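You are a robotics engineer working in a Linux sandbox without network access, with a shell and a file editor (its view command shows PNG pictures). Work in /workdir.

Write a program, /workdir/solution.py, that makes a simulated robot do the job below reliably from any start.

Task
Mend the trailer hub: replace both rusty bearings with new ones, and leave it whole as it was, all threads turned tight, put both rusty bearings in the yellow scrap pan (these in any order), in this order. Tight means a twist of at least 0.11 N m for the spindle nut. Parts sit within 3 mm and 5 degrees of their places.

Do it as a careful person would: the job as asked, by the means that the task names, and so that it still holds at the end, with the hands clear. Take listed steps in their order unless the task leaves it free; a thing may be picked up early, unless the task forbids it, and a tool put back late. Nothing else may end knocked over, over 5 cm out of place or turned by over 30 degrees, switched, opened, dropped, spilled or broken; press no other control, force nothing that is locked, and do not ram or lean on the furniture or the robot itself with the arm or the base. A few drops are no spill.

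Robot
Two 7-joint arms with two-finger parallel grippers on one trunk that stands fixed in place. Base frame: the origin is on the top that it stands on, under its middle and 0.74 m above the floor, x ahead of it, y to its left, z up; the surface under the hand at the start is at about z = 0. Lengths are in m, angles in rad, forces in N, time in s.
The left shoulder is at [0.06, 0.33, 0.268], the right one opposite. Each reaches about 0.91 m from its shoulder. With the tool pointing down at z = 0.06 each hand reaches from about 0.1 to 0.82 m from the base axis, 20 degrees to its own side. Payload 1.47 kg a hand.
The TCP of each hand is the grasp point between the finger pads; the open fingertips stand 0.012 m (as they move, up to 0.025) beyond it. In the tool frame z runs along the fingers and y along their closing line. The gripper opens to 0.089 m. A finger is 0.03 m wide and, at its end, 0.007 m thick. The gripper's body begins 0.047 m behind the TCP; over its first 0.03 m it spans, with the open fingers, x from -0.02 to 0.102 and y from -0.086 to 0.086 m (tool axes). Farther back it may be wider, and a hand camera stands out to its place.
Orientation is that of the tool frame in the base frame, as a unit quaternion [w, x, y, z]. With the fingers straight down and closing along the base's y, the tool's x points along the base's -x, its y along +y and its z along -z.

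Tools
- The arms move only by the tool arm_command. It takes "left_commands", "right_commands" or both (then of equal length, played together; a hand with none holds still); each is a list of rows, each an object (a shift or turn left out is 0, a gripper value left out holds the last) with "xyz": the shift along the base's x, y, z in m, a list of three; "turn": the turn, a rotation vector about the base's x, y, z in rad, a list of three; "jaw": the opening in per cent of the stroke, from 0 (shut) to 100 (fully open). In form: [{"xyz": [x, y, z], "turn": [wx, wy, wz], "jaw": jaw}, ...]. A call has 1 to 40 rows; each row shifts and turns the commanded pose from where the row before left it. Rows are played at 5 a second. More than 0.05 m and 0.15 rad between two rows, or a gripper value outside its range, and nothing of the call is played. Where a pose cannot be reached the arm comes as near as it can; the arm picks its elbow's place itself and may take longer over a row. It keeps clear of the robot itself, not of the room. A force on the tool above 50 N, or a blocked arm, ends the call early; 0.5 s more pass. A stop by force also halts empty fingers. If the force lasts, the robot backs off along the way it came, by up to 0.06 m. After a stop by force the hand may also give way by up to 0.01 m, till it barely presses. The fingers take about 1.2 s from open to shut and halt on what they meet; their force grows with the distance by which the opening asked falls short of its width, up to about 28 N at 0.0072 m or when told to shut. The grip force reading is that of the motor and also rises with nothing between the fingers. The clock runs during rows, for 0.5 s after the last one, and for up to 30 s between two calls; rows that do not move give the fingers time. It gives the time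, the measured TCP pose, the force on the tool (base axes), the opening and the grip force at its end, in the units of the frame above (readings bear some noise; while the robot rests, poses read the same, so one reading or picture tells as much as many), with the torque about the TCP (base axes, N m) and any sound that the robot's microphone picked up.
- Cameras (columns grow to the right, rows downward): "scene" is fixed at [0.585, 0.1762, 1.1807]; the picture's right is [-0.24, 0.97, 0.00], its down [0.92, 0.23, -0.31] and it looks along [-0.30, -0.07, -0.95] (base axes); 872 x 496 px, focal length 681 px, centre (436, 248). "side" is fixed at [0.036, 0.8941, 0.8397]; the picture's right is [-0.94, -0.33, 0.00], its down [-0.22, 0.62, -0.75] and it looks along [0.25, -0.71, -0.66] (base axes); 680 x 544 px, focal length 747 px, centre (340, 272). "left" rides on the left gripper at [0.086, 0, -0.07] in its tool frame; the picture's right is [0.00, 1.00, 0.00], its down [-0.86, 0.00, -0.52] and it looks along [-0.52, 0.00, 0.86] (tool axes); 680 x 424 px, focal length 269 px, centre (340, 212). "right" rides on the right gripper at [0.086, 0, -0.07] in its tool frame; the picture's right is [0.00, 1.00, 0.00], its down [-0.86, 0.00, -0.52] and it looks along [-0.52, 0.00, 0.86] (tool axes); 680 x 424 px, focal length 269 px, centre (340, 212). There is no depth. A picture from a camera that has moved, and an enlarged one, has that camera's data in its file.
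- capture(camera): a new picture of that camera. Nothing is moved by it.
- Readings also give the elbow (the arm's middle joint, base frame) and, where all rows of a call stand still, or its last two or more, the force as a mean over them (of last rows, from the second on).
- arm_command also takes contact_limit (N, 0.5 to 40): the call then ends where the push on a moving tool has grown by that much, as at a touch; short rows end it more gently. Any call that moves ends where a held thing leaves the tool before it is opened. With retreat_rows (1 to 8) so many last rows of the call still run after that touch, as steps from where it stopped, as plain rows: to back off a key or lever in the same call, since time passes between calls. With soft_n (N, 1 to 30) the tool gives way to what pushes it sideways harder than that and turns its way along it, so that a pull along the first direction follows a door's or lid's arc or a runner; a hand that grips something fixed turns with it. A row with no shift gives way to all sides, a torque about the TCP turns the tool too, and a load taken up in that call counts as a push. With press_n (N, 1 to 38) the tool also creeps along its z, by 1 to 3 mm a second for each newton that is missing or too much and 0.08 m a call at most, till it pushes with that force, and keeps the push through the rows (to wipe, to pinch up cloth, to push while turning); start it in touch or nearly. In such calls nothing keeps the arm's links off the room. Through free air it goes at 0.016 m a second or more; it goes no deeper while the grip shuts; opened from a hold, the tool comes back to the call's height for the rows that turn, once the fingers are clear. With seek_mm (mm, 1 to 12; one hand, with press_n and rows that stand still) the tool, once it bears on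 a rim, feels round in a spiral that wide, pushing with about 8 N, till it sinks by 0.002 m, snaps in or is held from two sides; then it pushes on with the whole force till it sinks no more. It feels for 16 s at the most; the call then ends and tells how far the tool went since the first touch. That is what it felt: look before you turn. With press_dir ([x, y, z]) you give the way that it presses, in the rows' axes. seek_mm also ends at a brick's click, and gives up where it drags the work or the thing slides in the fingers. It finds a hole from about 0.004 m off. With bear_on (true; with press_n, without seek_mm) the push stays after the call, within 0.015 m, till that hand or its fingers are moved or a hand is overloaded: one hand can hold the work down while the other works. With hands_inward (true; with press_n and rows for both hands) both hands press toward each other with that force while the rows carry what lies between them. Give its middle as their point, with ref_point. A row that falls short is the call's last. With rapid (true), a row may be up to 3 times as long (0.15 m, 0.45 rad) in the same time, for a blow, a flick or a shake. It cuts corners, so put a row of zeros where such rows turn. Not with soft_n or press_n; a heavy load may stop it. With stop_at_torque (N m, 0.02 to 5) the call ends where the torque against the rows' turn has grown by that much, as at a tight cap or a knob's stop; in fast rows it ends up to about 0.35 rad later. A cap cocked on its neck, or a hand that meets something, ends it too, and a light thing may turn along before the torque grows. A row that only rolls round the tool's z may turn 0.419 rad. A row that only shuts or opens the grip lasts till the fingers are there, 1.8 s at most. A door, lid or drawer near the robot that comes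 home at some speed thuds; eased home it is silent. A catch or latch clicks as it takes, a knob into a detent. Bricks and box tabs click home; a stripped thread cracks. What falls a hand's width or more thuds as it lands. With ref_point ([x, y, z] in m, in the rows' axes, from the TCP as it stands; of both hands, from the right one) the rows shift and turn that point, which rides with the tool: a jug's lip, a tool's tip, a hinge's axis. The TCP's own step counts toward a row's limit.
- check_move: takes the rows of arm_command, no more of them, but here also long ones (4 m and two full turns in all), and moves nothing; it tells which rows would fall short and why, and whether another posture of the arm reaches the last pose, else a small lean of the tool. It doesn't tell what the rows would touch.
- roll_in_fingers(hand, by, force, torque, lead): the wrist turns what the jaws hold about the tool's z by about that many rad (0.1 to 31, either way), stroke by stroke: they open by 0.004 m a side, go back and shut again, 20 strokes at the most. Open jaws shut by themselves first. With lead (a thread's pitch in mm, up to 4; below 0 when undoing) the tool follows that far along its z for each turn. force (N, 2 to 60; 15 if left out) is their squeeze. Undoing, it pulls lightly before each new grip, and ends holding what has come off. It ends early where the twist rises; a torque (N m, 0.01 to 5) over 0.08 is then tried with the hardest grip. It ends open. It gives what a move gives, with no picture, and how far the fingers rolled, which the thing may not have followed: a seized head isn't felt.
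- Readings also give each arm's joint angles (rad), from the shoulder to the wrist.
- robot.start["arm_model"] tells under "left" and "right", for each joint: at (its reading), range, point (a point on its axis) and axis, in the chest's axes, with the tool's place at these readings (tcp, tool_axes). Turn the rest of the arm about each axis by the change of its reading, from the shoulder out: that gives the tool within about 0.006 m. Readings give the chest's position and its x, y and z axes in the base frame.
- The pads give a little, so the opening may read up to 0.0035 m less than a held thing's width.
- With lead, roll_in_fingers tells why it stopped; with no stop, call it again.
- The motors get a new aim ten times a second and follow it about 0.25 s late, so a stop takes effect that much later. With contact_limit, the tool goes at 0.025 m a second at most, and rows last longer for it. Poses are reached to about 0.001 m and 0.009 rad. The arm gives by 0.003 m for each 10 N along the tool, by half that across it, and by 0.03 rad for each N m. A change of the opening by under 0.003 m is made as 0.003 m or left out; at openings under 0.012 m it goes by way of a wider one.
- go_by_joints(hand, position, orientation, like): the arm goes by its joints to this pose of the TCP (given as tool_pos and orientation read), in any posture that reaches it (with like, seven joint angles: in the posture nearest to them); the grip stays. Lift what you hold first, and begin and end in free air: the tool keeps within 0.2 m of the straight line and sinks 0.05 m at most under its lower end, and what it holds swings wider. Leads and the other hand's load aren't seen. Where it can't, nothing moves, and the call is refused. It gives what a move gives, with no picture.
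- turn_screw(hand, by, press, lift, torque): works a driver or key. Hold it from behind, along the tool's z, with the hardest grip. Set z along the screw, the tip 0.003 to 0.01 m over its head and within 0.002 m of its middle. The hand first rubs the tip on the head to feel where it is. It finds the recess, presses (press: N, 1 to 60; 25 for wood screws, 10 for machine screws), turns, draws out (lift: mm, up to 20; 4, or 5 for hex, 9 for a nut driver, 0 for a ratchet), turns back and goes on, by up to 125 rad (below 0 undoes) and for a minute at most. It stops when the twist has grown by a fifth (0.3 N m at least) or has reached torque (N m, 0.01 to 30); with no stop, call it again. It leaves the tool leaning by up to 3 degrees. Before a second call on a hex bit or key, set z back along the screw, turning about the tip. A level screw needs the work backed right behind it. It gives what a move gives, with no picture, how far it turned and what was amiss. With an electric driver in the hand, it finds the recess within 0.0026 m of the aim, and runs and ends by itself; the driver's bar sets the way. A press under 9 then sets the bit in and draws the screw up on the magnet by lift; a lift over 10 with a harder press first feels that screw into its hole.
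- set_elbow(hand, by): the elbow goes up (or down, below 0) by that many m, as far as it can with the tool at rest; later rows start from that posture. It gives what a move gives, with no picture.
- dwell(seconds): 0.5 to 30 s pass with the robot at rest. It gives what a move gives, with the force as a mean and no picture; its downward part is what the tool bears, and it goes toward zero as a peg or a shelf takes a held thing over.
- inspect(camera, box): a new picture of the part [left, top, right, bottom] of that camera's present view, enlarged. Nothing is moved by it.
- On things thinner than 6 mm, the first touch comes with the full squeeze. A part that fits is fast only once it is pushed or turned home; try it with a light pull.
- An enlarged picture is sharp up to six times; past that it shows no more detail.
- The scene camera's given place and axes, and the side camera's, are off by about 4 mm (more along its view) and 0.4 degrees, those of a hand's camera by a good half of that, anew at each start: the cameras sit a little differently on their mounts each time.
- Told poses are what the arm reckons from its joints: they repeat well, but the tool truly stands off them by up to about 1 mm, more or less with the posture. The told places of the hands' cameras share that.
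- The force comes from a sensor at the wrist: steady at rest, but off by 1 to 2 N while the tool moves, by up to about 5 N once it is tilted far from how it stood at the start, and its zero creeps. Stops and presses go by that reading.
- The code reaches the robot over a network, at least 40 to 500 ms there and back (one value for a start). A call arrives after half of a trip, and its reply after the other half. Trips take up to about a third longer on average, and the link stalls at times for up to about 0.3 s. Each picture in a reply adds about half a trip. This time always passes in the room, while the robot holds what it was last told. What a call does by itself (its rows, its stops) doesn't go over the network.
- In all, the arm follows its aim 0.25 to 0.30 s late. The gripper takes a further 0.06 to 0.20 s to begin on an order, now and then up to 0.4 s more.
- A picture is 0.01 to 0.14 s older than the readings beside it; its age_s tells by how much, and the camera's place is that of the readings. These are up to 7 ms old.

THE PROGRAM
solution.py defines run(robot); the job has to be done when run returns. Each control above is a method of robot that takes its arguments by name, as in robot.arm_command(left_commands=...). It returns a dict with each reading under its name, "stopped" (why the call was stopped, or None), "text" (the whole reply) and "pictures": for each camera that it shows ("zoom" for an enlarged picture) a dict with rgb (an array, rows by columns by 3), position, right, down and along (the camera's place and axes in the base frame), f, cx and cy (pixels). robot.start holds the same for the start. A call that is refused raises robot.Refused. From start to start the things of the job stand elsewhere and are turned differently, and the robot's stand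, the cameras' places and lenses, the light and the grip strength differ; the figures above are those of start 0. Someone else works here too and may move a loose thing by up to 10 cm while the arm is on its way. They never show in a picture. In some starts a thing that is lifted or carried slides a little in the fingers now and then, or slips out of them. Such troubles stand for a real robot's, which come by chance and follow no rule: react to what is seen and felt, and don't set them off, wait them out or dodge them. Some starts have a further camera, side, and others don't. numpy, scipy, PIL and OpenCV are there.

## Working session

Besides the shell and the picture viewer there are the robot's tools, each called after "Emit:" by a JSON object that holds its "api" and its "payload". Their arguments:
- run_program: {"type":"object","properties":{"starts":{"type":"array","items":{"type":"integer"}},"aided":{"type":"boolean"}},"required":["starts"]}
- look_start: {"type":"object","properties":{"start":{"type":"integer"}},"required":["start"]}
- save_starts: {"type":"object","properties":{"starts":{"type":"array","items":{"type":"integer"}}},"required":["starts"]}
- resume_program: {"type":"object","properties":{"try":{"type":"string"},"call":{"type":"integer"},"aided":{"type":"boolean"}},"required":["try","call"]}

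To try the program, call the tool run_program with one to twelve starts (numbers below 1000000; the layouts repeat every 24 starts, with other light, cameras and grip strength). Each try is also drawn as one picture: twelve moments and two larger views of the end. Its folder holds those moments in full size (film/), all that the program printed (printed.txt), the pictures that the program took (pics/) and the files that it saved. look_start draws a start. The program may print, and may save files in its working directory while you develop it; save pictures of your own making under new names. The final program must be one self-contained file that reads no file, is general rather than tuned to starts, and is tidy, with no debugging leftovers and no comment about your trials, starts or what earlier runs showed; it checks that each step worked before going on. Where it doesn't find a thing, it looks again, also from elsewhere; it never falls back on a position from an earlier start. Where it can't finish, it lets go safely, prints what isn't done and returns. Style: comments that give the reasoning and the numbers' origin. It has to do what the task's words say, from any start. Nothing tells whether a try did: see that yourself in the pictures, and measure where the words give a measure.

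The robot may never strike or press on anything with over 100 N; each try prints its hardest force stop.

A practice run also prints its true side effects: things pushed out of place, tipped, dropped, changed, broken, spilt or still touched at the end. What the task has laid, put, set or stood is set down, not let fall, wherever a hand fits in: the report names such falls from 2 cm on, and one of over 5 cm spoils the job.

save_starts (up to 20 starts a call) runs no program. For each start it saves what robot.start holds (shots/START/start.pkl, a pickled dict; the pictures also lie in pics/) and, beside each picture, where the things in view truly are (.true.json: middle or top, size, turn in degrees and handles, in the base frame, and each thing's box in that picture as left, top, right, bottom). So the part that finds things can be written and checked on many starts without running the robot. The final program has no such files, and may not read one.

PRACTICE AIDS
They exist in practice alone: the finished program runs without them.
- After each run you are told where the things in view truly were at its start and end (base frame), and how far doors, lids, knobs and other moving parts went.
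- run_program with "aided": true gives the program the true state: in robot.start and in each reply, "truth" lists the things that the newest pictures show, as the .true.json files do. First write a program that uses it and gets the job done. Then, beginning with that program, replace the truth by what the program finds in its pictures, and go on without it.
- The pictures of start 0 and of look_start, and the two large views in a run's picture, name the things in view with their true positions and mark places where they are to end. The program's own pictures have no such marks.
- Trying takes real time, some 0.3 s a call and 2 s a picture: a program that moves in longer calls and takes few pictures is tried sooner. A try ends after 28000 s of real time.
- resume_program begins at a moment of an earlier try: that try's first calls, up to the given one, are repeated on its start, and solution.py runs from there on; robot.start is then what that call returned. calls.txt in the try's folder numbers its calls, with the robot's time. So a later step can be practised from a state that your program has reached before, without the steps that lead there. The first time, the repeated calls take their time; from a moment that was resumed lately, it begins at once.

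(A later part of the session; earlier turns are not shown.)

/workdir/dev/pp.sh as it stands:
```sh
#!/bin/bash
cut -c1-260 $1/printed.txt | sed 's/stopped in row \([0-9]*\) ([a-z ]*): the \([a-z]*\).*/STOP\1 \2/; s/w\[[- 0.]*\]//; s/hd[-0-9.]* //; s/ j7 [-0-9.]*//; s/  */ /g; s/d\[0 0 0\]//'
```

```bash
cd /workdir; dev/pp.sh runs/022_start2 | cut -c1-170 | head -60; grep "^NUT" runs/022_start2/printed.txt; sed -n '375,385p;450,456p' runs/022_start2/calls.txt; sed -n '375,385p' runs/021_start2/calls.txt
```

```text
 t938 l n5 d[ -0.6 -0.2 -36.3] -> [242.2 250.4 200.2] F[-0.4 0.3 -0.3] T[-0.05 -0.05 0. ] w50.8 
SPINDLE ['inner', 'spacer', 'hub', 'outer', 'washer'] [242.6445 250.5629 0. ] [-0.0004 0.0001 -0.0897] 0.07818759064309172
 t942 l n10 d[ 29.8 -131. -0.2] -> [272.4 119.6 200.2] F[-0.1 0.1 -0.3] T[-0.01 -0.01 0. ] w50.8 
 t945 l n10 d[ -0.4 -0.2 -108.5] w[-0. -0. -0.79] -> [272. 119.8 91.5] F[0. 0.2 0. ] T[-0.02 0.02 0. ] w50.8 
FOUND nut [272.2835 119.509 24.2151] [0.2753 0.0976 0.0457] 0.783380995498749
yaw -3.1332714446557635
 t947 l n1  50.56179775280899 -> [272. 119.9 91.6] F[-0.1 0.3 -0.3] T[-0.07 0.02 0. ] w44.9 
 t950 l n13 d[ 0.3 -0.4 -27.7] w[0. 0. 0.79] -> [271.3 119.3 64.1] F[-0.3 0.2 -0.3] T[-0.04 -0.02 0. ] w44.9 
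 t951 l n1 d[ 0.5 0.1 -0.1] {'contact_limit': 10} -> [272.6 118.5 64.3] F[-0.3 0. -0.2] T[ 0. -0.02 0.01] w44.9 
 t952 l n1 d[-0.2 0.5 -0.2] {'contact_limit': 10} -> [272.2 120.2 64.1] F[-0.5 0.2 -0.2] T[-0.03 -0.07 0.01] w44.9 
 t953 l n1 d[ 0. -0.3 -0.1] {'contact_limit': 10} -> [272.7 118.4 64.2] F[-0.6 0.3 -0.2] T[-0.05 -0.07 0. ] w44.9 
 t955 l n7 d[ -0.4 1.1 -20.3] {'contact_limit': 6} -> [271.5 120.2 43.6] F[-0.1 0.2 -0.2] T[-0.04 0.01 0.01] w44.9 
 t957 l n3  -> [271.6 120.1 43.8] F[-0.4 0.3 -0.6] T[-0.05 -0.04 0. ] w44.9 
 t958 l n1  0.0 -> [271.6 120.1 43.8] F[-0.3 0.5 -0.1] T[-0.03 -0.02 -0.01] w29.9 
 t960 l n3  -> [271.6 120.1 43.8] F[-0.4 0.4 -0.2] T[-0.03 -0.04 -0.01] w29.9 
 t962 l n7 d[ 0. 0. 20.] -> [271.5 120.2 63.8] F[-0.2 0.1 -0.6] T[-0.02 -0.02 -0.01] w29.9 
 t966 l n17 d[-29.7 130.1 130.3] w[-0. -0. 1.04] -> [241.4 251.3 193.7] F[-0.4 0. -0.6] T[-0.02 -0.05 0. ] w29.9 
 free tilt [ 0. -0.0018 -0.0001] 0.8711927105359584 [-0.0299 -0.0545 -0.0567]
INHAND nut [-0.8334 0.6015 0.2223] [ 0. -0. -0.0048] 0.8693138729978902
REFINE [ -0.1923 0.3228 139.9927] 0.06496012394325974
 t969 l n2 d[ 0.2 0. -7.4] -> [241.5 251. 186.7] F[-0.4 0.3 -0.6] T[-0.06 -0.03 0.01] w29.9 
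 t970 l n1 d[ 0.1 0.2 -0.2] {'contact_limit': 10} -> [241.6 250.9 186.9] F[-0.2 0.3 -0.8] T[-0.06 -0.01 0.01] w29.9 
 t971 l n1 d[ 0. 0.2 -0.3] {'contact_limit': 10} -> [241.8 251.4 185.7] F[-0.5 0.3 -0.6] T[-0.04 -0.06 0. ] w29.9 
 t972 l n1 d[-0.1 -0. 0.3] {'contact_limit': 10} -> [241.9 251.8 187. ] F[-0.2 0.4 -0.8] T[-0.07 -0.02 0. ] w29.9 
 t974 l n3  -> [241.9 251.8 186.9] F[-0.4 0.3 -0.9] T[-0.05 -0.05 0.01] w29.9 
 t976 l n13 d[ 0. 0. -12.] {'contact_limit': 3} -> [242.1 251.4 180.3] F[-0.8 0.1 -0.7] T[-0.01 -0.04 0. ] w29.9 ["STOP10 force
NUT z [243.1713 250.6032 160.4997]
 t978 l n3 d[ 0. 0. -0.8] -> [242.1 251.4 180.1] F[-0.4 0.1 -0.9] T[-0.01 -0.04 0.01] w29.9 
 t982 l n17 d[ 0. 0. -0.7] w[ 0. 0. -2.09] {'stop_at_torque': 0.12} -> [241.9 250.2 180. ] F[-0.7 -5.9 -0.4] T[-0.15 -0.12 0.01] w29.9 
NUT 0 [240.6255 249.6468 160.2035] [-0.3 -6.2 0.5] [-0.15 -0.12 0.01] False 2.0988344853664254
 t983 l n1 d[-0.1 -1.2 0.1] -> [241.9 250. 179.5] F[-0.5 -0.9 -0.8] T[-0.04 -0.08 0.01] w29.9 
 t984 l n1  47.19101123595506 -> [241.8 250.1 179.6] F[-0.6 0.3 0. ] T[-0.05 -0.08 0.01] w42.3 
 t986 l n6  w[0. 0. 2.09] -> [241.8 249.8 179.5] F[-0.9 0.3 0. ] T[-0.05 -0.11 0.03] w42.3 
 t988 l n1  0.0 -> [241.4 250.4 179.9] F[-1.8 0.7 0.1] T[-0.02 -0.08 -0.01] w29.9 
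 t989 l n3  -> [241.4 250.4 179.9] F[-1.8 0.8 0.3] T[-0.01 -0.07 0. ] w29.9 
 t990 l n3 d[ 0. 0. -0.8] -> [241.4 250.3 179.9] F[-4.8 3.2 3.3] T[ 0.03 0.02 -0.01] w29.9 
 t994 l n17 d[ 0. 0. -0.7] w[ 0. 0. -2.09] {'stop_at_torque': 0.12} -> [241.7 250.5 179.1] F[-4.4 2.5 1.6] T[ 0.11 -0.24 -0.03] w29.9 
NUT 1 [240.5032 250.0875 159.2952] [-4. 2.2 2.5] [ 0.11 -0.24 -0.03] False 2.096102640337013
 t995 l n1 d[-0.8 0.4 0.5] -> [241.7 250.5 179.1] F[-1.4 0. 0.2] T[ 0.09 -0.18 -0.04] w29.9 
 t997 l n1  47.19101123595506 -> [241.6 250.6 180. ] F[-0.8 0.4 -0.2] T[-0.06 -0.09 -0.01] w42.3 
 t999 l n6  w[0. 0. 2.09] -> [241.2 250.5 179.8] F[-0.7 0.1 -0.2] T[-0.04 -0.07 0.01] w42.3 
 t1000 l n1  0.0 -> [241.4 250.4 179.8] F[ 0.6 -0.4 -0.3] T[-0.08 -0.06 0.01] w29.9 
 t1002 l n3  -> [241.4 250.4 179.8] F[ 0.8 -0.4 -0.1] T[-0.07 -0.05 0.02] w29.9 
 t1003 l n3 d[ 0. 0. -0.8] -> [241.4 250.4 179.8] F[-1.2 0.4 2.5] T[-0.05 -0.06 0.01] w29.9 
 t1008 l n17 d[ 0. 0. -0.7] w[ 0. 0. -2.09] {'stop_at_torque': 0.12} -> [241.4 250.9 179.3] F[-0.2 0.2 0.4] T[-0.03 -0.05 -0.02] w29.9 
NUT 2 [240.29 250.3856 159.4925] [ 0.2 -0.1 1.3] [-0.03 -0.05 -0.02] False 2.1033004250967475
 t1008 l n1 d[ 0. -0. 0.3] -> [241.4 250.9 179.3] F[-0.2 0.4 0.1] T[-0.05 -0.03 -0.02] w29.9 
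 t1010 l n1  47.19101123595506 -> [241.4 250.9 179.2] F[-0.4 0.1 0. ] T[-0.02 -0.04 0.01] w42.3 
 t1012 l n6  w[0. 0. 2.09] -> [241.3 250.3 178.8] F[0. 0.3 0. ] T[-0.05 0.01 0.01] w42.3 
 t1013 l n1  0.0 -> [241.6 250.3 179. ] F[ 1.4 -0.4 0.1] T[-0.06 0.05 0. ] w29.9 
 t1015 l n3  -> [241.6 250.3 179. ] F[ 1.4 -0.4 0. ] T[-0.07 0. 0. ] w29.9 
 t1016 l n3 d[ 0. 0. -0.8] -> [241.6 250.3 179. ] F[ 1.4 -0.6 -0.3] T[-0.04 0.01 0. ] w29.9 
 t1020 l n17 d[ 0. 0. -0.7] w[ 0. 0. -2.09] {'stop_at_torque': 0.12} -> [241.4 251.1 178.4] F[-0.7 0.6 -0.2] T[-0.08 -0.07 -0.04] w29.9 
NUT 3 [240.2878 250.5907 158.5925] [-0.3 0.3 0.7] [-0.08 -0.07 -0.04] False 2.0988344853664254
 t1021 l n1 d[-0.1 0.1 0.1] -> [241.4 251.1 178.4] F[-0.5 0.6 0.1] T[-0.08 -0.05 -0.04] w29.9 
 t1022 l n1  47.19101123595506 -> [241.4 251.1 178.4] F[-0.6 0.5 -0.3] T[-0.08 -0.07 -0.02] w42.3 
 t1024 l n6  w[0. 0. 2.09] -> [241.4 250.6 178.3] F[-0.6 0.4 -0.2] T[-0.06 -0.07 0. ] w42.3 
 t1026 l n1  0.0 -> [241.4 250.3 178.5] F[-0.1 0.1 -0.3] T[-0.07 -0.07 0. ] w29.9 
 t1027 l n3  -> [241.4 250.3 178.5] F[0.1 0.1 0. ] T[-0.08 -0.06 0.01] w29.9 
 t1029 l n3 d[ 0. 0. -0.8] -> [241.4 250.3 178.5] F[ 2. -1.2 1.2] T[-0.07 -0.07 -0.03] w29.9 
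NUT z [243.1713 250.6032 160.4997]
NUT 0 [240.6255 249.6468 160.2035] [-0.3 -6.2  0.5] [-0.15 -0.12  0.01] False 2.0988344853664254
NUT 1 [240.5032 250.0875 159.2952] [-4.   2.2  2.5] [ 0.11 -0.24 -0.03] False 2.096102640337013
NUT 2 [240.29   250.3856 159.4925] [ 0.2 -0.1  1.3] [-0.03 -0.05 -0.02] False 2.1033004250967475
NUT 3 [240.2878 250.5907 158.5925] [-0.3  0.3  0.7] [-0.08 -0.07 -0.04] False 2.0988344853664254
NUT 4 [240.2878 250.4907 157.9925] [-0.3  0.3  1. ] [-0.09 -0.08  0.  ] False 2.0988344853664254
NUT 5 [240.3694 250.2532 157.4946] [-0.3 -0.2  0.8] [-0.03 -0.06 -0.01] False 2.101564314421701
NUT 6 [240.2474 250.624  156.6967] [ 0.2 -0.1  0.6] [-0.05 -0.01 -0.02] False 2.0971008169314063
NUT 7 [239.8204 250.727  155.8955] [0.  0.2 1. ] [-0.07  0.   -0.02] False 2.101564314421701
NUT 8 [239.8507 250.7168 155.5967] [1.  0.2 1.1] [-0.08  0.01 -0.01] False 2.103300425096747
NUT 9 [239.8204 250.527  154.9955] [0.2 0.2 1.1] [-0.06 -0.02 -0.02] False 2.101564314421701
NUT 10 [239.9359 250.5709 154.096 ] [-0.1  0.1  1. ] [-0.06 -0.01 -0.02] False 2.103300425096747
NUT 11 [239.8062 250.4285 153.4932] [-0.3  0.   0.7] [-0.04 -0.04 -0.03] False 2.10602893636442
NUT 12 [239.6851 250.7354 153.0919] [0.  0.  1.2] [-0.01 -0.09 -0.16] True 2.292145294554336
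375 795.6 s arm_command
376 800.8 s arm_command
377 801.0 s inspect
378 801.6 s inspect
379 803.2 s arm_command
380 804.2 s arm_command
381 805.1 s arm_command
382 806.1 s arm_command
383 807.4 s arm_command
384 816.1 s arm_command
385 817.4 s arm_command
450 933.5 s arm_command
451 933.7 s inspect
452 935.4 s capture
453 935.7 s capture
454 936.0 s capture
455 937.9 s arm_command
456 938.1 s inspect
375 800.9 s arm_command
376 806.0 s arm_command
377 806.2 s inspect
378 806.9 s inspect
379 808.5 s arm_command
380 809.4 s arm_command
381 810.4 s arm_command
382 811.3 s arm_command
383 812.6 s arm_command
384 821.4 s arm_command
385 823.3 s arm_command
```

View /workdir/runs/022_start2/film.png

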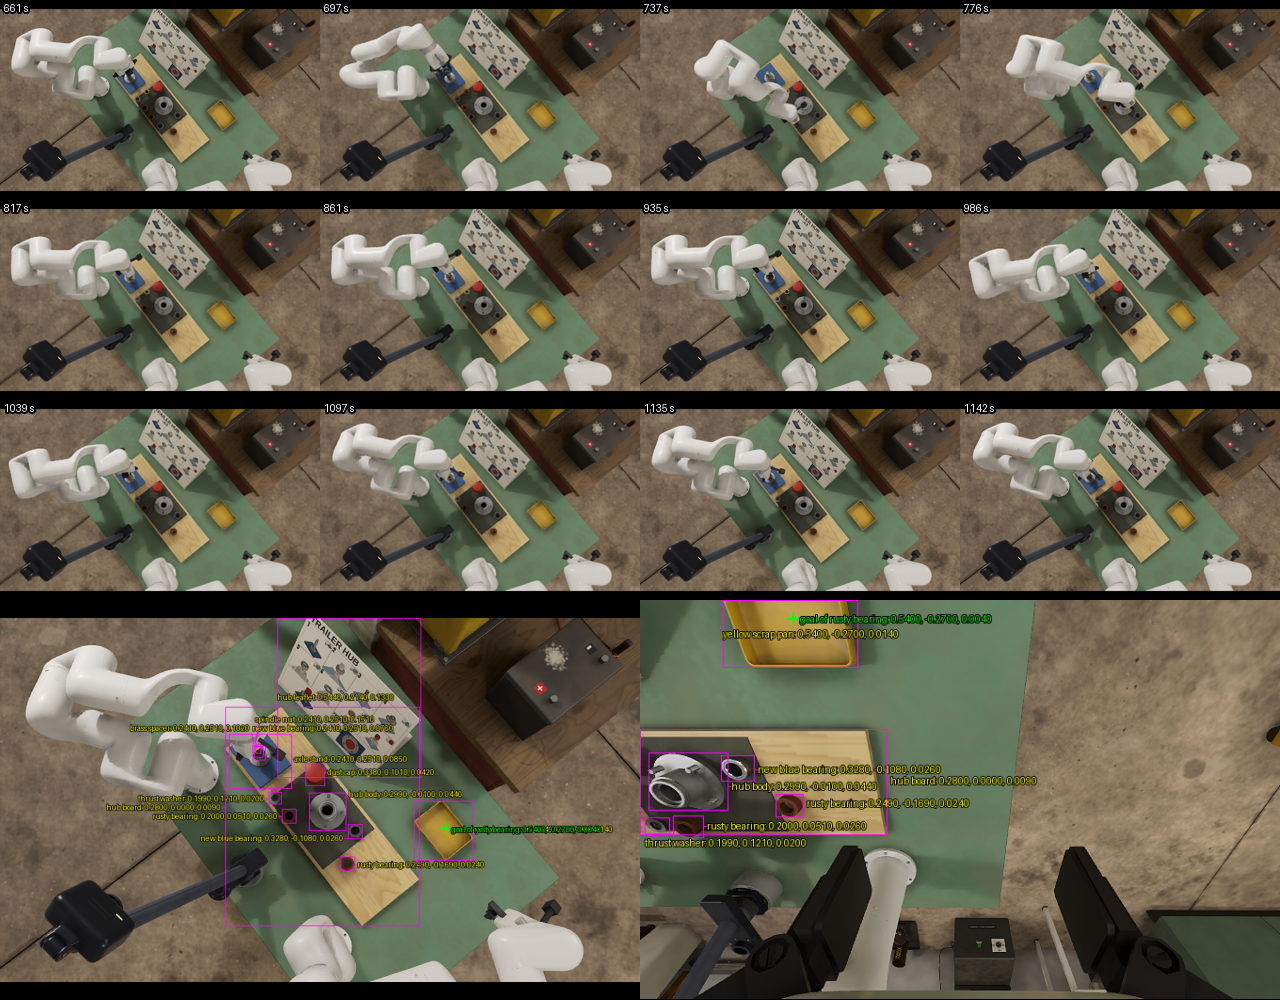

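```bash
cd /workdir; ls; ls dev; wc -l dev/*.py; cat dev/p1_geom.py
```

```text
dev
pics
runs
shots
solution.py
start0
bundle.py
dbg.py
e1.py
e10.py
e11.py
e12.py
e13.py
e2.py
e3.py
e4.py
e5.py
e6.py
e7.py
e8.py
e9.py
lib0.py
mk.sh
mont.py
p1_geom.py
p2_vision.py
p3_parts.py
p4_arm.py
pp.sh
t1.py
t2.py
t3.py
t4.py
t5.py
t6.py
t7.py
t8.py
tools.py
   80 dev/bundle.py
   14 dev/dbg.py
   23 dev/e1.py
   14 dev/e10.py
   88 dev/e11.py
  111 dev/e12.py
  122 dev/e13.py
   14 dev/e2.py
   15 dev/e3.py
    7 dev/e4.py
   13 dev/e5.py
   26 dev/e6.py
   34 dev/e7.py
   27 dev/e8.py
   20 dev/e9.py
   57 dev/lib0.py
   11 dev/mont.py
  230 dev/p1_geom.py
  234 dev/p2_vision.py
   20 dev/p3_parts.py
  126 dev/p4_arm.py
   18 dev/t1.py
   13 dev/t2.py
   17 dev/t3.py
   15 dev/t4.py
   20 dev/t5.py
   23 dev/t6.py
   24 dev/t7.py
   19 dev/t8.py
   19 dev/tools.py
 1454 total
import itertools

import cv2
import numpy as np
from scipy.spatial.transform import Rotation

MM = 0.001
UP = np.array([0.0, 0.0, 1.0])


# ---------------------------------------------------------------- poses

def unit(v):
    return v / (np.linalg.norm(v, axis=-1, keepdims=True) + 1e-12)


def turn(vector):
    return Rotation.from_rotvec(vector).as_matrix()


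def turn_of(matrix):
    return Rotation.from_matrix(matrix).as_rotvec()


def wrap(angle, period=2 * np.pi):
    return (angle + period / 2) % period - period / 2


def swing(a, b):
    """The shortest rotation that takes the direction a into b."""
    axis = np.cross(a, b)
    if np.linalg.norm(axis) < 1e-9:
        axis = np.cross(a, [0.6, 0.8, 0.0]) * 1e-9
    return turn(axis / np.linalg.norm(axis) * np.arctan2(np.linalg.norm(axis), a @ b))


class Pose:
    """A rigid frame: origin p, axes as the columns of R."""

    def __init__(self, p=(0, 0, 0), R=None):
        self.p = np.array(p, float)
        self.R = np.eye(3) if R is None else np.array(R, float)

    def __matmul__(self, other):
        return Pose(self.p + self.R @ other.p, self.R @ other.R)

    def inverse(self):
        return Pose(-self.R.T @ self.p, self.R.T)

    def to_world(self, points):
        return np.asarray(points) @ self.R.T + self.p

    def to_local(self, points):
        return (np.asarray(points) - self.p) @ self.R

    def moved(self, shift=(0, 0, 0), by=(0, 0, 0)):
        """Shifted, and turned about its own origin, both in the outer frame's axes."""
        return Pose(self.p + shift, turn(by) @ self.R)

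    def raised(self, height):
        return self.moved(height * UP)

    @property
    def axis(self):
        return self.R[:, 2]

    @property
    def tilt(self):
        return float(np.arccos(np.clip(self.R[2, 2], -1, 1)))

    @property
    def yaw(self):
        x = swing(self.axis, UP) @ self.R[:, 0]
        return float(np.arctan2(x[1], x[0]))


def level_pose(p, yaw=0.0):
    return Pose(p, turn(yaw * UP))


def tool_axes(yaw, lean=0.0):
    """Fingers down, turned about the vertical, then leant about their closing line.

    The camera stands out towards yaw + pi, and a lean above 0 lifts it.
    """
    return turn(yaw * UP) @ np.diag([-1.0, 1.0, -1.0]) @ turn([0, lean, 0])


# ---------------------------------------------------------------- shapes

def box_distance(points, low, high):
    gap = np.maximum(np.asarray(low) - points, points - np.asarray(high))
    return np.linalg.norm(np.maximum(gap, 0), axis=-1) + np.minimum(gap.max(axis=-1), 0)


def line_edge(a, b, spacing=1.5 * MM):
    """Points along a straight edge, each row as point and tangent."""
    a, b = np.array(a, float), np.array(b, float)
    n = int(np.clip(np.linalg.norm(b - a) / spacing, 2, 80))
    points = a + ((np.arange(n) + 0.5) / n)[:, None] * (b - a)
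    return np.hstack([points, np.tile(unit(b - a), (n, 1))])


def placed(edges, pose):
    return np.hstack([pose.to_world(edges[:, :3]), edges[:, 3:] @ pose.R.T])


def loop_edge(corners, spacing=1.5 * MM):
    return np.vstack([line_edge(a, b, spacing) for a, b in zip(corners, np.roll(corners, -1, 0))])


def ring_edge(radius, z, most=120):
    a = np.linspace(0, 2 * np.pi, int(np.clip(4.2 * radius / MM, 12, most)), endpoint=False)
    c, s = np.cos(a), np.sin(a)
    return np.c_[radius * c, radius * s, z + 0 * a, -s, c, 0 * a]


def wall_edges(radius, low, high, eye):
    """The two lines in which a cylinder's wall turns away from the eye."""
    if np.hypot(*eye[:2]) < 1.05 * radius:
        return []
    angles = np.arctan2(eye[1], eye[0]) + np.arccos(radius / np.hypot(*eye[:2])) * np.array([-1, 1])
    return [line_edge([x, y, low], [x, y, high]) for x, y in radius * np.c_[np.cos(angles), np.sin(angles)]]


class Turned:
    """A solid of revolution about its z axis.

    profile: its section as (radius, z) in mm, the outer wall running upward.
    marks: further circles that show on it.
    """

    CELL, MARGIN = 0.2 * MM, 30 * MM

    def __init__(self, profile, marks=()):
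        self.profile = np.array(profile, float) * MM
        self.radius, self.top = self.profile.max(axis=0)
        self.foot = self.profile[:, 1].min()
        circles = [c for c in [*self.profile, *np.reshape(marks, (-1, 2)) * MM] if c[0] > 0]
        self.rims = np.vstack([ring_edge(r, z) for r, z in circles])
        sides = zip(self.profile, np.roll(self.profile, -1, 0))
        self.walls = [(a[0], a[1], b[1]) for a, b in sides if a[0] == b[0] > 0 and b[1] > a[1]]
        section = loop_edge(np.c_[self.profile, 0 * self.profile[:, 0]])[:, :2]
        self.surface = np.vstack([ring_edge(r, z, most=240)[:, :3] for r, z in [*self.profile, *section]])
        # The signed distance is looked up in a table over (radius, z).
        self.origin = np.array([0, self.foot - self.MARGIN])
        size = ((np.array([self.radius, self.top]) + self.MARGIN - self.origin) / self.CELL).astype(int)
        solid = np.zeros(size[::-1], np.uint8)
        cv2.fillPoly(solid, [np.round((self.profile - self.origin) / self.CELL).astype(np.int32)], 1)
        self.table = self.CELL * (cv2.distanceTransform(1 - solid, cv2.DIST_L2, 5)
                                  - np.maximum(cv2.distanceTransform(solid, cv2.DIST_L2, 5) - 1, 0))

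    def distance(self, points):
        cell = np.stack([np.hypot(points[..., 0], points[..., 1]), points[..., 2] - self.origin[1]], -1) / self.CELL
        inside = np.clip(cell, 0, np.array(self.table.shape[::-1]) - 1)
        index = np.round(inside).astype(int)
        return self.table[index[..., 1], index[..., 0]] + self.CELL * np.linalg.norm(cell - inside, axis=-1)

    def edges(self, eye):
        return np.vstack([self.rims] + [line for wall in self.walls for line in wall_edges(*wall, eye)])


class Nut(Turned):
    """A hexagon with a bore; two of its flats face along y."""

    def __init__(self, flats, height, bore):
        r, h = flats / 2, height / 2
        super().__init__([(bore / 2, -h), (r * 1.155, -h), (r * 1.155, h), (bore / 2, h)])
        a = np.arange(6) * np.pi / 3
        self.apothem, self.normals = r * MM, np.c_[-np.sin(a), np.cos(a), 0 * a]
        ends = [np.c_[self.radius * np.cos(a), self.radius * np.sin(a), z + 0 * a] for z in (self.foot, self.top)]
        self.surface = self.surface[self.distance(self.surface) < 0.5 * MM]
        self.rims = np.vstack([ring_edge(bore / 2 * MM, z) for z in (self.foot, self.top)]
                              + [loop_edge(end) for end in ends] + [line_edge(*pair) for pair in zip(*ends)])

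    def distance(self, points):
        return np.maximum(super().distance(points), (points @ self.normals.T).max(axis=-1) - self.apothem)

    def edges(self, eye):
        return self.rims


class Hub(Turned):
    """The hub body: turned, with four wheel studs on its flange, at 45 degrees to its x axis."""

    def __init__(self, profile, stud, pitch_radius):
        super().__init__(profile)
        self.stud = Turned(stud)
        self.seats = pitch_radius * MM * np.array(list(itertools.product((-1, 1), (-1, 1), (0,)))) / np.sqrt(2)
        self.surface = np.vstack([self.surface] + [self.stud.surface + s for s in self.seats])

    def distance(self, points):
        folded = np.concatenate([np.abs(points[..., :2]), points[..., 2:]], -1)
        return np.minimum(super().distance(points), self.stud.distance(folded - self.seats[-1]))

    def edges(self, eye):
        return np.vstack([super().edges(eye)] + [self.stud.edges(eye - s) + np.r_[s, 0, 0, 0] for s in self.seats])


class Slab:
    """A box that shows by its upper rim; sizes in mm."""

    def __init__(self, low, high):
        self.low, self.high = np.array(low) * MM, np.array(high) * MM
        (x0, y0, _), (x1, y1, z) = self.low, self.high
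        self.rims = loop_edge(np.array([(x0, y0, z), (x1, y0, z), (x1, y1, z), (x0, y1, z)]), 3 * MM)
        self.surface = np.array(list(itertools.product(np.linspace(x0, x1, int((x1 - x0) / 0.0014) + 2),
                                                       np.linspace(y0, y1, int((y1 - y0) / 0.0014) + 2), [z])))

    def distance(self, points):
        return box_distance(points, self.low, self.high)

    def edges(self, eye):
        return self.rims

    def covers(self, points, margin=0.0):
        return box_distance(points[..., :2], self.low[:2], self.high[:2]) <= margin


class Group:
    """Several (shape, pose) members that move as one."""

    def __init__(self, members):
        self.members = members

    def distance(self, points):
        return np.min([shape.distance(pose.to_local(points)) for shape, pose in self.members], axis=0)

    def edges(self, eye):
        return np.vstack([placed(shape.edges(pose.to_local(eye)), pose) for shape, pose in self.members])
```

```bash
cd /workdir; cat dev/p2_vision.py; cat dev/p3_parts.py
```

```text
# ---------------------------------------------------------------- the hand's own shape

def tip_reach(width):
    """How far the fingertips stand beyond the TCP: they swing on 55 mm links, from 12 mm when open."""
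    return np.sqrt(0.055 ** 2 - (width / 2 - 0.009) ** 2) - 0.030


def hand_boxes(width):
    """The hand as boxes (low, high) in the tool frame, measured in pictures of it; the pads come first."""
    w, t = width / 2 / MM, tip_reach(width) / MM
    knuckle = 55 + 0.72 * w
    finger = [((-15, w, t - 9), (15, w + 7, t)),
              ((-15, w, t - 42), (15, w + 13, t - 9)),
              ((-14, w + 2, t - 54), (14, w + 26, t - 42)),
              ((-14, w + 2, t - 88), (14, knuckle, t - 54))]
    boxes = [box for low, high in finger
             for box in ((low, high), ((low[0], -high[1], low[2]), (high[0], -low[1], high[2])))]
    boxes += [((-22, -50, -85), (28, 50, -47)),       # palm
              ((-38, -50, -160), (38, 50, -85)),      # motor
              ((-56, -17, -120), (-30, 17, -82)),     # plug
              ((-45, -45, -290), (45, 45, -160)),     # wrist
              ((38, -6, -126), (80, 6, -88)),         # camera bracket
              ((74, -15, -98), (108, 15, -64))]       # camera
    return np.array(boxes) * MM


def hand_points(width):
    """Points over the hand's surface, at most 7 mm apart: closer than the thinnest thing around, a stud."""
    clouds = []
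    for low, high in hand_boxes(width):
        lines = [np.linspace(a, b, 2 + int((b - a) / 0.007)) for a, b in zip(low, high)]
        grid = np.stack(np.meshgrid(*lines), -1).reshape(-1, 3)
        clouds.append(grid[box_distance(grid, low, high) > -1e-6])
    return np.vstack(clouds)


# ---------------------------------------------------------------- pictures

def lookup(image, uv):
    flat = uv.reshape(-1, 2).astype(np.float32)
    padded = np.resize(flat, (len(flat) // 1000 + 1, 1000, 2))
    values = cv2.remap(image, padded, None, cv2.INTER_LINEAR, borderMode=cv2.BORDER_CONSTANT)
    return values.reshape(-1, image.shape[2])[:len(flat)].reshape(*uv.shape[:-1], -1)


class Mount:
    """How a camera truly sits, as a shift and turn in its own axes, with what is still unsure of it."""

    def __init__(self, shift, tilt):
        self.error = np.zeros(6)
        self.covariance = np.diag([shift] * 3 + [tilt] * 3) ** 2


class View:
    """One picture with its camera, and the hand that may stand in front of it."""

    def __init__(self, picture, mount, tool=None, width=None):
        self.rgb, self.f = picture["rgb"], picture["f"]
        self.centre = np.array([picture["cx"], picture["cy"]]) - 0.5
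        axes = np.column_stack([picture["right"], picture["down"], picture["along"]])
        self.told = Pose(picture["position"], Rotation.from_matrix(axes).as_matrix())
        self.mount, self.tool, self.width = mount, tool, width
        self.size = np.array(self.rgb.shape[1::-1])
        self.fields = {}

    def camera(self, error=None):
        error = self.mount.error if error is None else error
        return self.told @ Pose(error[:3], turn(error[3:]))

    def project(self, points, error=None):
        local = self.camera(error).to_local(points)
        return self.centre + self.f * local[..., :2] / np.maximum(local[..., 2:], 1e-3)

    def on_plane(self, uv, z):
        camera = self.camera()
        rays = np.concatenate([(uv - self.centre) / self.f, np.ones_like(uv[..., :1])], -1) @ camera.R.T
        return camera.p + rays * (z - camera.p[2]) / np.minimum(rays[..., 2:], -1e-3)

    def pixels_per_metre(self, point):
        return self.f / max(self.camera().to_local(point)[2], 0.02)

    def box_around(self, point, size):
        """The box for an enlargement that shows so many metres from top to bottom; past six times it gains nothing."""
        half = self.size / 2 * np.clip(size * self.pixels_per_metre(point) / self.size[1], 1 / 6, 1)
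        middle = np.clip(self.project(point), half, self.size - half)
        return [int(round(v)) for v in (*(middle - half), *(middle + half))]

    def shows(self, points):
        """Whether points lie in the picture and not behind the hand's own fingers."""
        uv = self.project(points)
        seen = np.all((uv > 3) & (uv < self.size - 4), axis=-1)
        if self.tool is not None:
            eye = self.tool.to_local(self.camera().p)
            rays = self.tool.to_local(points) - eye + 1e-9
            for low, high in hand_boxes(self.width)[:9]:
                a, b = (low - eye) / rays, (high - eye) / rays
                enter = np.minimum(a, b).max(axis=-1)
                seen &= ~((enter < np.maximum(a, b).min(axis=-1)) & (enter > 0) & (enter < 0.97))
        return seen

    def thin_edges(self):
        """Edges one pixel wide, as their direction at twice its angle, so that light and dark sides count alike."""
        image = cv2.GaussianBlur(np.log(self.rgb.astype(np.float32) + 30), (0, 0), 1.2)
        gx, gy = cv2.Scharr(image, -1, 1, 0) / 32, cv2.Scharr(image, -1, 0, 1) / 32
        field = np.dstack([(gx * gx - gy * gy).sum(2), 2 * (gx * gy).sum(2)])
        power = np.linalg.norm(field, axis=2, keepdims=True)
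        angle = np.arctan2(field[..., 1], field[..., 0]) / 2
        across = np.dstack([np.cos(angle), np.sin(angle)])
        grid = np.dstack(np.meshgrid(*map(np.arange, self.size)))
        ridge = (power >= lookup(power, grid + across)) & (power > lookup(power, grid - across))
        # An edge counts by half where it is five times as steep as the picture's grain.
        grain = max(25 * np.percentile(power, 35), 0.008 ** 2)
        return (ridge * field / (power + grain)).astype(np.float32)

    def edge_field(self, blur):
        """The thin edges spread by so many pixels, scaled so that a clear straight edge peaks near 1."""
        blur = round(max(blur, 0.7), 1)
        if not self.fields:
            self.fields[0] = self.thin_edges()
        if blur not in self.fields:
            self.fields[blur] = cv2.GaussianBlur(self.fields[0], (0, 0), blur) * np.float32(blur * 2.5)
        return self.fields[blur]

    def normals(self, edges):
        """Unit normals in the picture of edge points given as rows of point and tangent."""
        along = unit(self.project(edges[:, :3] + 1e-4 * edges[:, 3:]) - self.project(edges[:, :3]))
        return np.c_[-along[:, 1], along[:, 0]]

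    def response(self, uv, normals, blur):
        doubled = np.c_[normals[:, 0] ** 2 - normals[:, 1] ** 2, 2 * normals[:, 0] * normals[:, 1]]
        return (lookup(self.edge_field(blur), uv) * doubled).sum(-1)


RAY_STEPS = np.cumsum(np.minimum(0.4 * 1.12 ** np.arange(60), 3.0)) * MM


def unhidden(points, eye, bodies):
    """Whether the lines from points to the eye pass all (shape, pose) bodies."""
    rays = points[:, None] + RAY_STEPS[:, None] * unit(eye - points)[:, None]
    free = np.ones(len(points), bool)
    for shape, pose in bodies:
        free[free] = shape.distance(pose.to_local(rays[free])).min(axis=1) > -0.25 * MM
    return free


def seen_edges(view, shape, pose, others=()):
    """The edge points of a shape, in its own frame, that a view should show."""
    eye = view.camera().p
    edges = shape.edges(pose.to_local(eye))
    edges = edges[view.shows(pose.to_world(edges[:, :3]))]
    return edges[unhidden(pose.to_world(edges[:, :3]), eye, [(shape, pose), *others])]


def match(views, shape, pose, others=(), slack=0.25 * MM):
    """The share of a shape's visible outline that lies on edges, in the view where it is least."""
    shares = []
    for view in views:
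        edges = placed(seen_edges(view, shape, pose, others), pose)
        if len(edges) > 25:
            blur = max(slack * view.pixels_per_metre(pose.p), 1.0)
            shares.append(np.clip(view.response(view.project(edges[:, :3]), view.normals(edges), blur), 0, 1).mean())
    return float(min(shares, default=0.0))


def fit(views, shape, pose, spread, others=(), windows=(1.5, 0.8, 0.4, 0.2), axes=np.eye(3), calibrate=False):
    """Pull a shape's outline onto the pictures' edges, in ever narrower windows (mm).

    spread: how far the pose may be off, as three shifts and three turns, along and about the axes.
    With calibrate, the mount of the views' camera is refined along with the pose.
    """
    mount = views[0].mount
    size = 12 if calibrate else 6
    prior = np.zeros((12, 12))
    for block in (slice(0, 3), slice(3, 6)):
        prior[block, block] = axes @ np.diag(1 / np.maximum(spread[block], 1e-5) ** 2) @ axes.T
    prior[6:, 6:] = np.linalg.inv(mount.covariance)
    prior, state = prior[:size, :size], np.zeros(size)
    stiffness = prior

    def pixels(view, edges, x):
        error = mount.error + x[6:] if calibrate else None
        return view.project(pose.moved(x[:3], x[3:6]).to_world(edges[:, :3]), error)

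    for window in windows:
        now = pose.moved(state[:3], state[3:6])
        tracks = []
        for view in views:
            edges = seen_edges(view, shape, now, others)
            if len(edges):
                normals, uv = view.normals(placed(edges, now)), pixels(view, edges, state)
                slopes = np.column_stack([((pixels(view, edges, state + 1e-5 * e) - uv) * normals).sum(1) / 1e-5
                                          for e in np.eye(size)])
                tracks.append((view, edges, normals, slopes, max(window * MM * view.pixels_per_metre(now.p), 0.8)))
        for _ in range(6):
            stiffness, pull = prior.copy(), -prior @ state
            for view, edges, normals, slopes, reach in tracks:
                offsets = np.arange(-3 * reach, 3 * reach + 0.01, min(reach / 2, 1.0))[:, None]
                found = view.response(pixels(view, edges, state) + offsets[..., None] * normals, normals, 0.7)
                found = np.maximum(found, 0) ** 2 * np.exp(-0.5 * (offsets / reach) ** 2) * (offsets[1] - offsets[0])
                total = found.sum(0) + 1e-9
                # Neighbouring points share their errors, so each counts as if it were off by 3 pixels.
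                weight = total / (total + 0.3) / 3.0 ** 2
                stiffness += slopes.T @ (slopes * weight[:, None])
                pull += slopes.T @ (weight * (found * offsets).sum(0) / total)
            state += 1.4 * np.linalg.solve(stiffness, pull)
    if calibrate:
        mount.error = mount.error + state[6:]
        mount.covariance = np.linalg.inv(stiffness)[6:, 6:]
    return pose.moved(state[:3], state[3:6])


def scan(view, shape, pose, shifts, slack, others=()):
    """How well the outline of a shape matches at each of many shifts from a pose."""
    edges = placed(seen_edges(view, shape, pose, others), pose)
    if len(edges) < 25:
        return np.zeros(len(shifts))
    edges = edges[np.linspace(0, len(edges) - 1, min(len(edges), 150)).astype(int)]
    uv = view.project(edges[:, :3] + shifts[:, None])
    found = view.response(uv, view.normals(edges), slack * view.pixels_per_metre(pose.p))
    return np.clip(found, -0.5, 1).mean(axis=1)


def square_grid(reach, step):
    line = np.arange(-round(reach / step), round(reach / step) + 1) * step
    return np.array(list(itertools.product(line, line, [0.0])))


def best_shift(views, shape, pose, reach, others=()):
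    """The pose, shifted in the level to where its outline matches best."""
    shifts = square_grid(reach, 1 * MM)
    scores = sum(scan(view, shape, pose, shifts, 0.6 * MM, others) for view in views)
    return pose.moved(shifts[np.argmax(scores)])


# ---------------------------------------------------------------- the parts
# Sections in mm, measured in enlarged pictures of the parts; a loose part's origin is its middle.

def ring(half, marks=()):
    """A ring with two like faces, from the upper half of its section."""
    return Turned([(r, -z) for r, z in half[::-1]] + half, [(r, side * z) for r, z in marks for side in (-1, 1)])


BEARING = ring([(20.5, 8), (19.5, 9), (13.5, 9), (12.85, 8.1)], marks=[(15.4, 9), (16.4, 9)])
SPACER = ring([(16, 17), (13.5, 17), (12.85, 16.1)])
WASHER = ring([(18, 3), (10.8, 3), (10.3, 2.1)])
NUT = Nut(30, 15, 20)
CAP = Turned([(26.2, -25), (29.35, -25), (29.35, 19.5), (27.85, 23), (0, 25), (0, 15), (26.2, 15)])
HUB = Hub([(20.85, -27), (29.35, -27), (29.35, -23), (56, -23), (56, -15), (29.35, -15), (29.35, 19), (26, 19),
           (26, 26), (25, 27), (21.8, 27), (20.85, 25.8), (20.85, 19), (16.7, 19), (16.7, -15), (20.85, -15)],
          stud=[(0, -15), (5, -15), (5, 2), (4, 3), (0, 3)], pitch_radius=45)
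SPINDLE = Turned([(0, 25), (33.7, 25), (33.7, 31), (16, 31), (16, 67), (12.5, 67), (12.5, 132.5), (10, 137),
                  (10, 152.5), (8, 155), (0, 155)])
```

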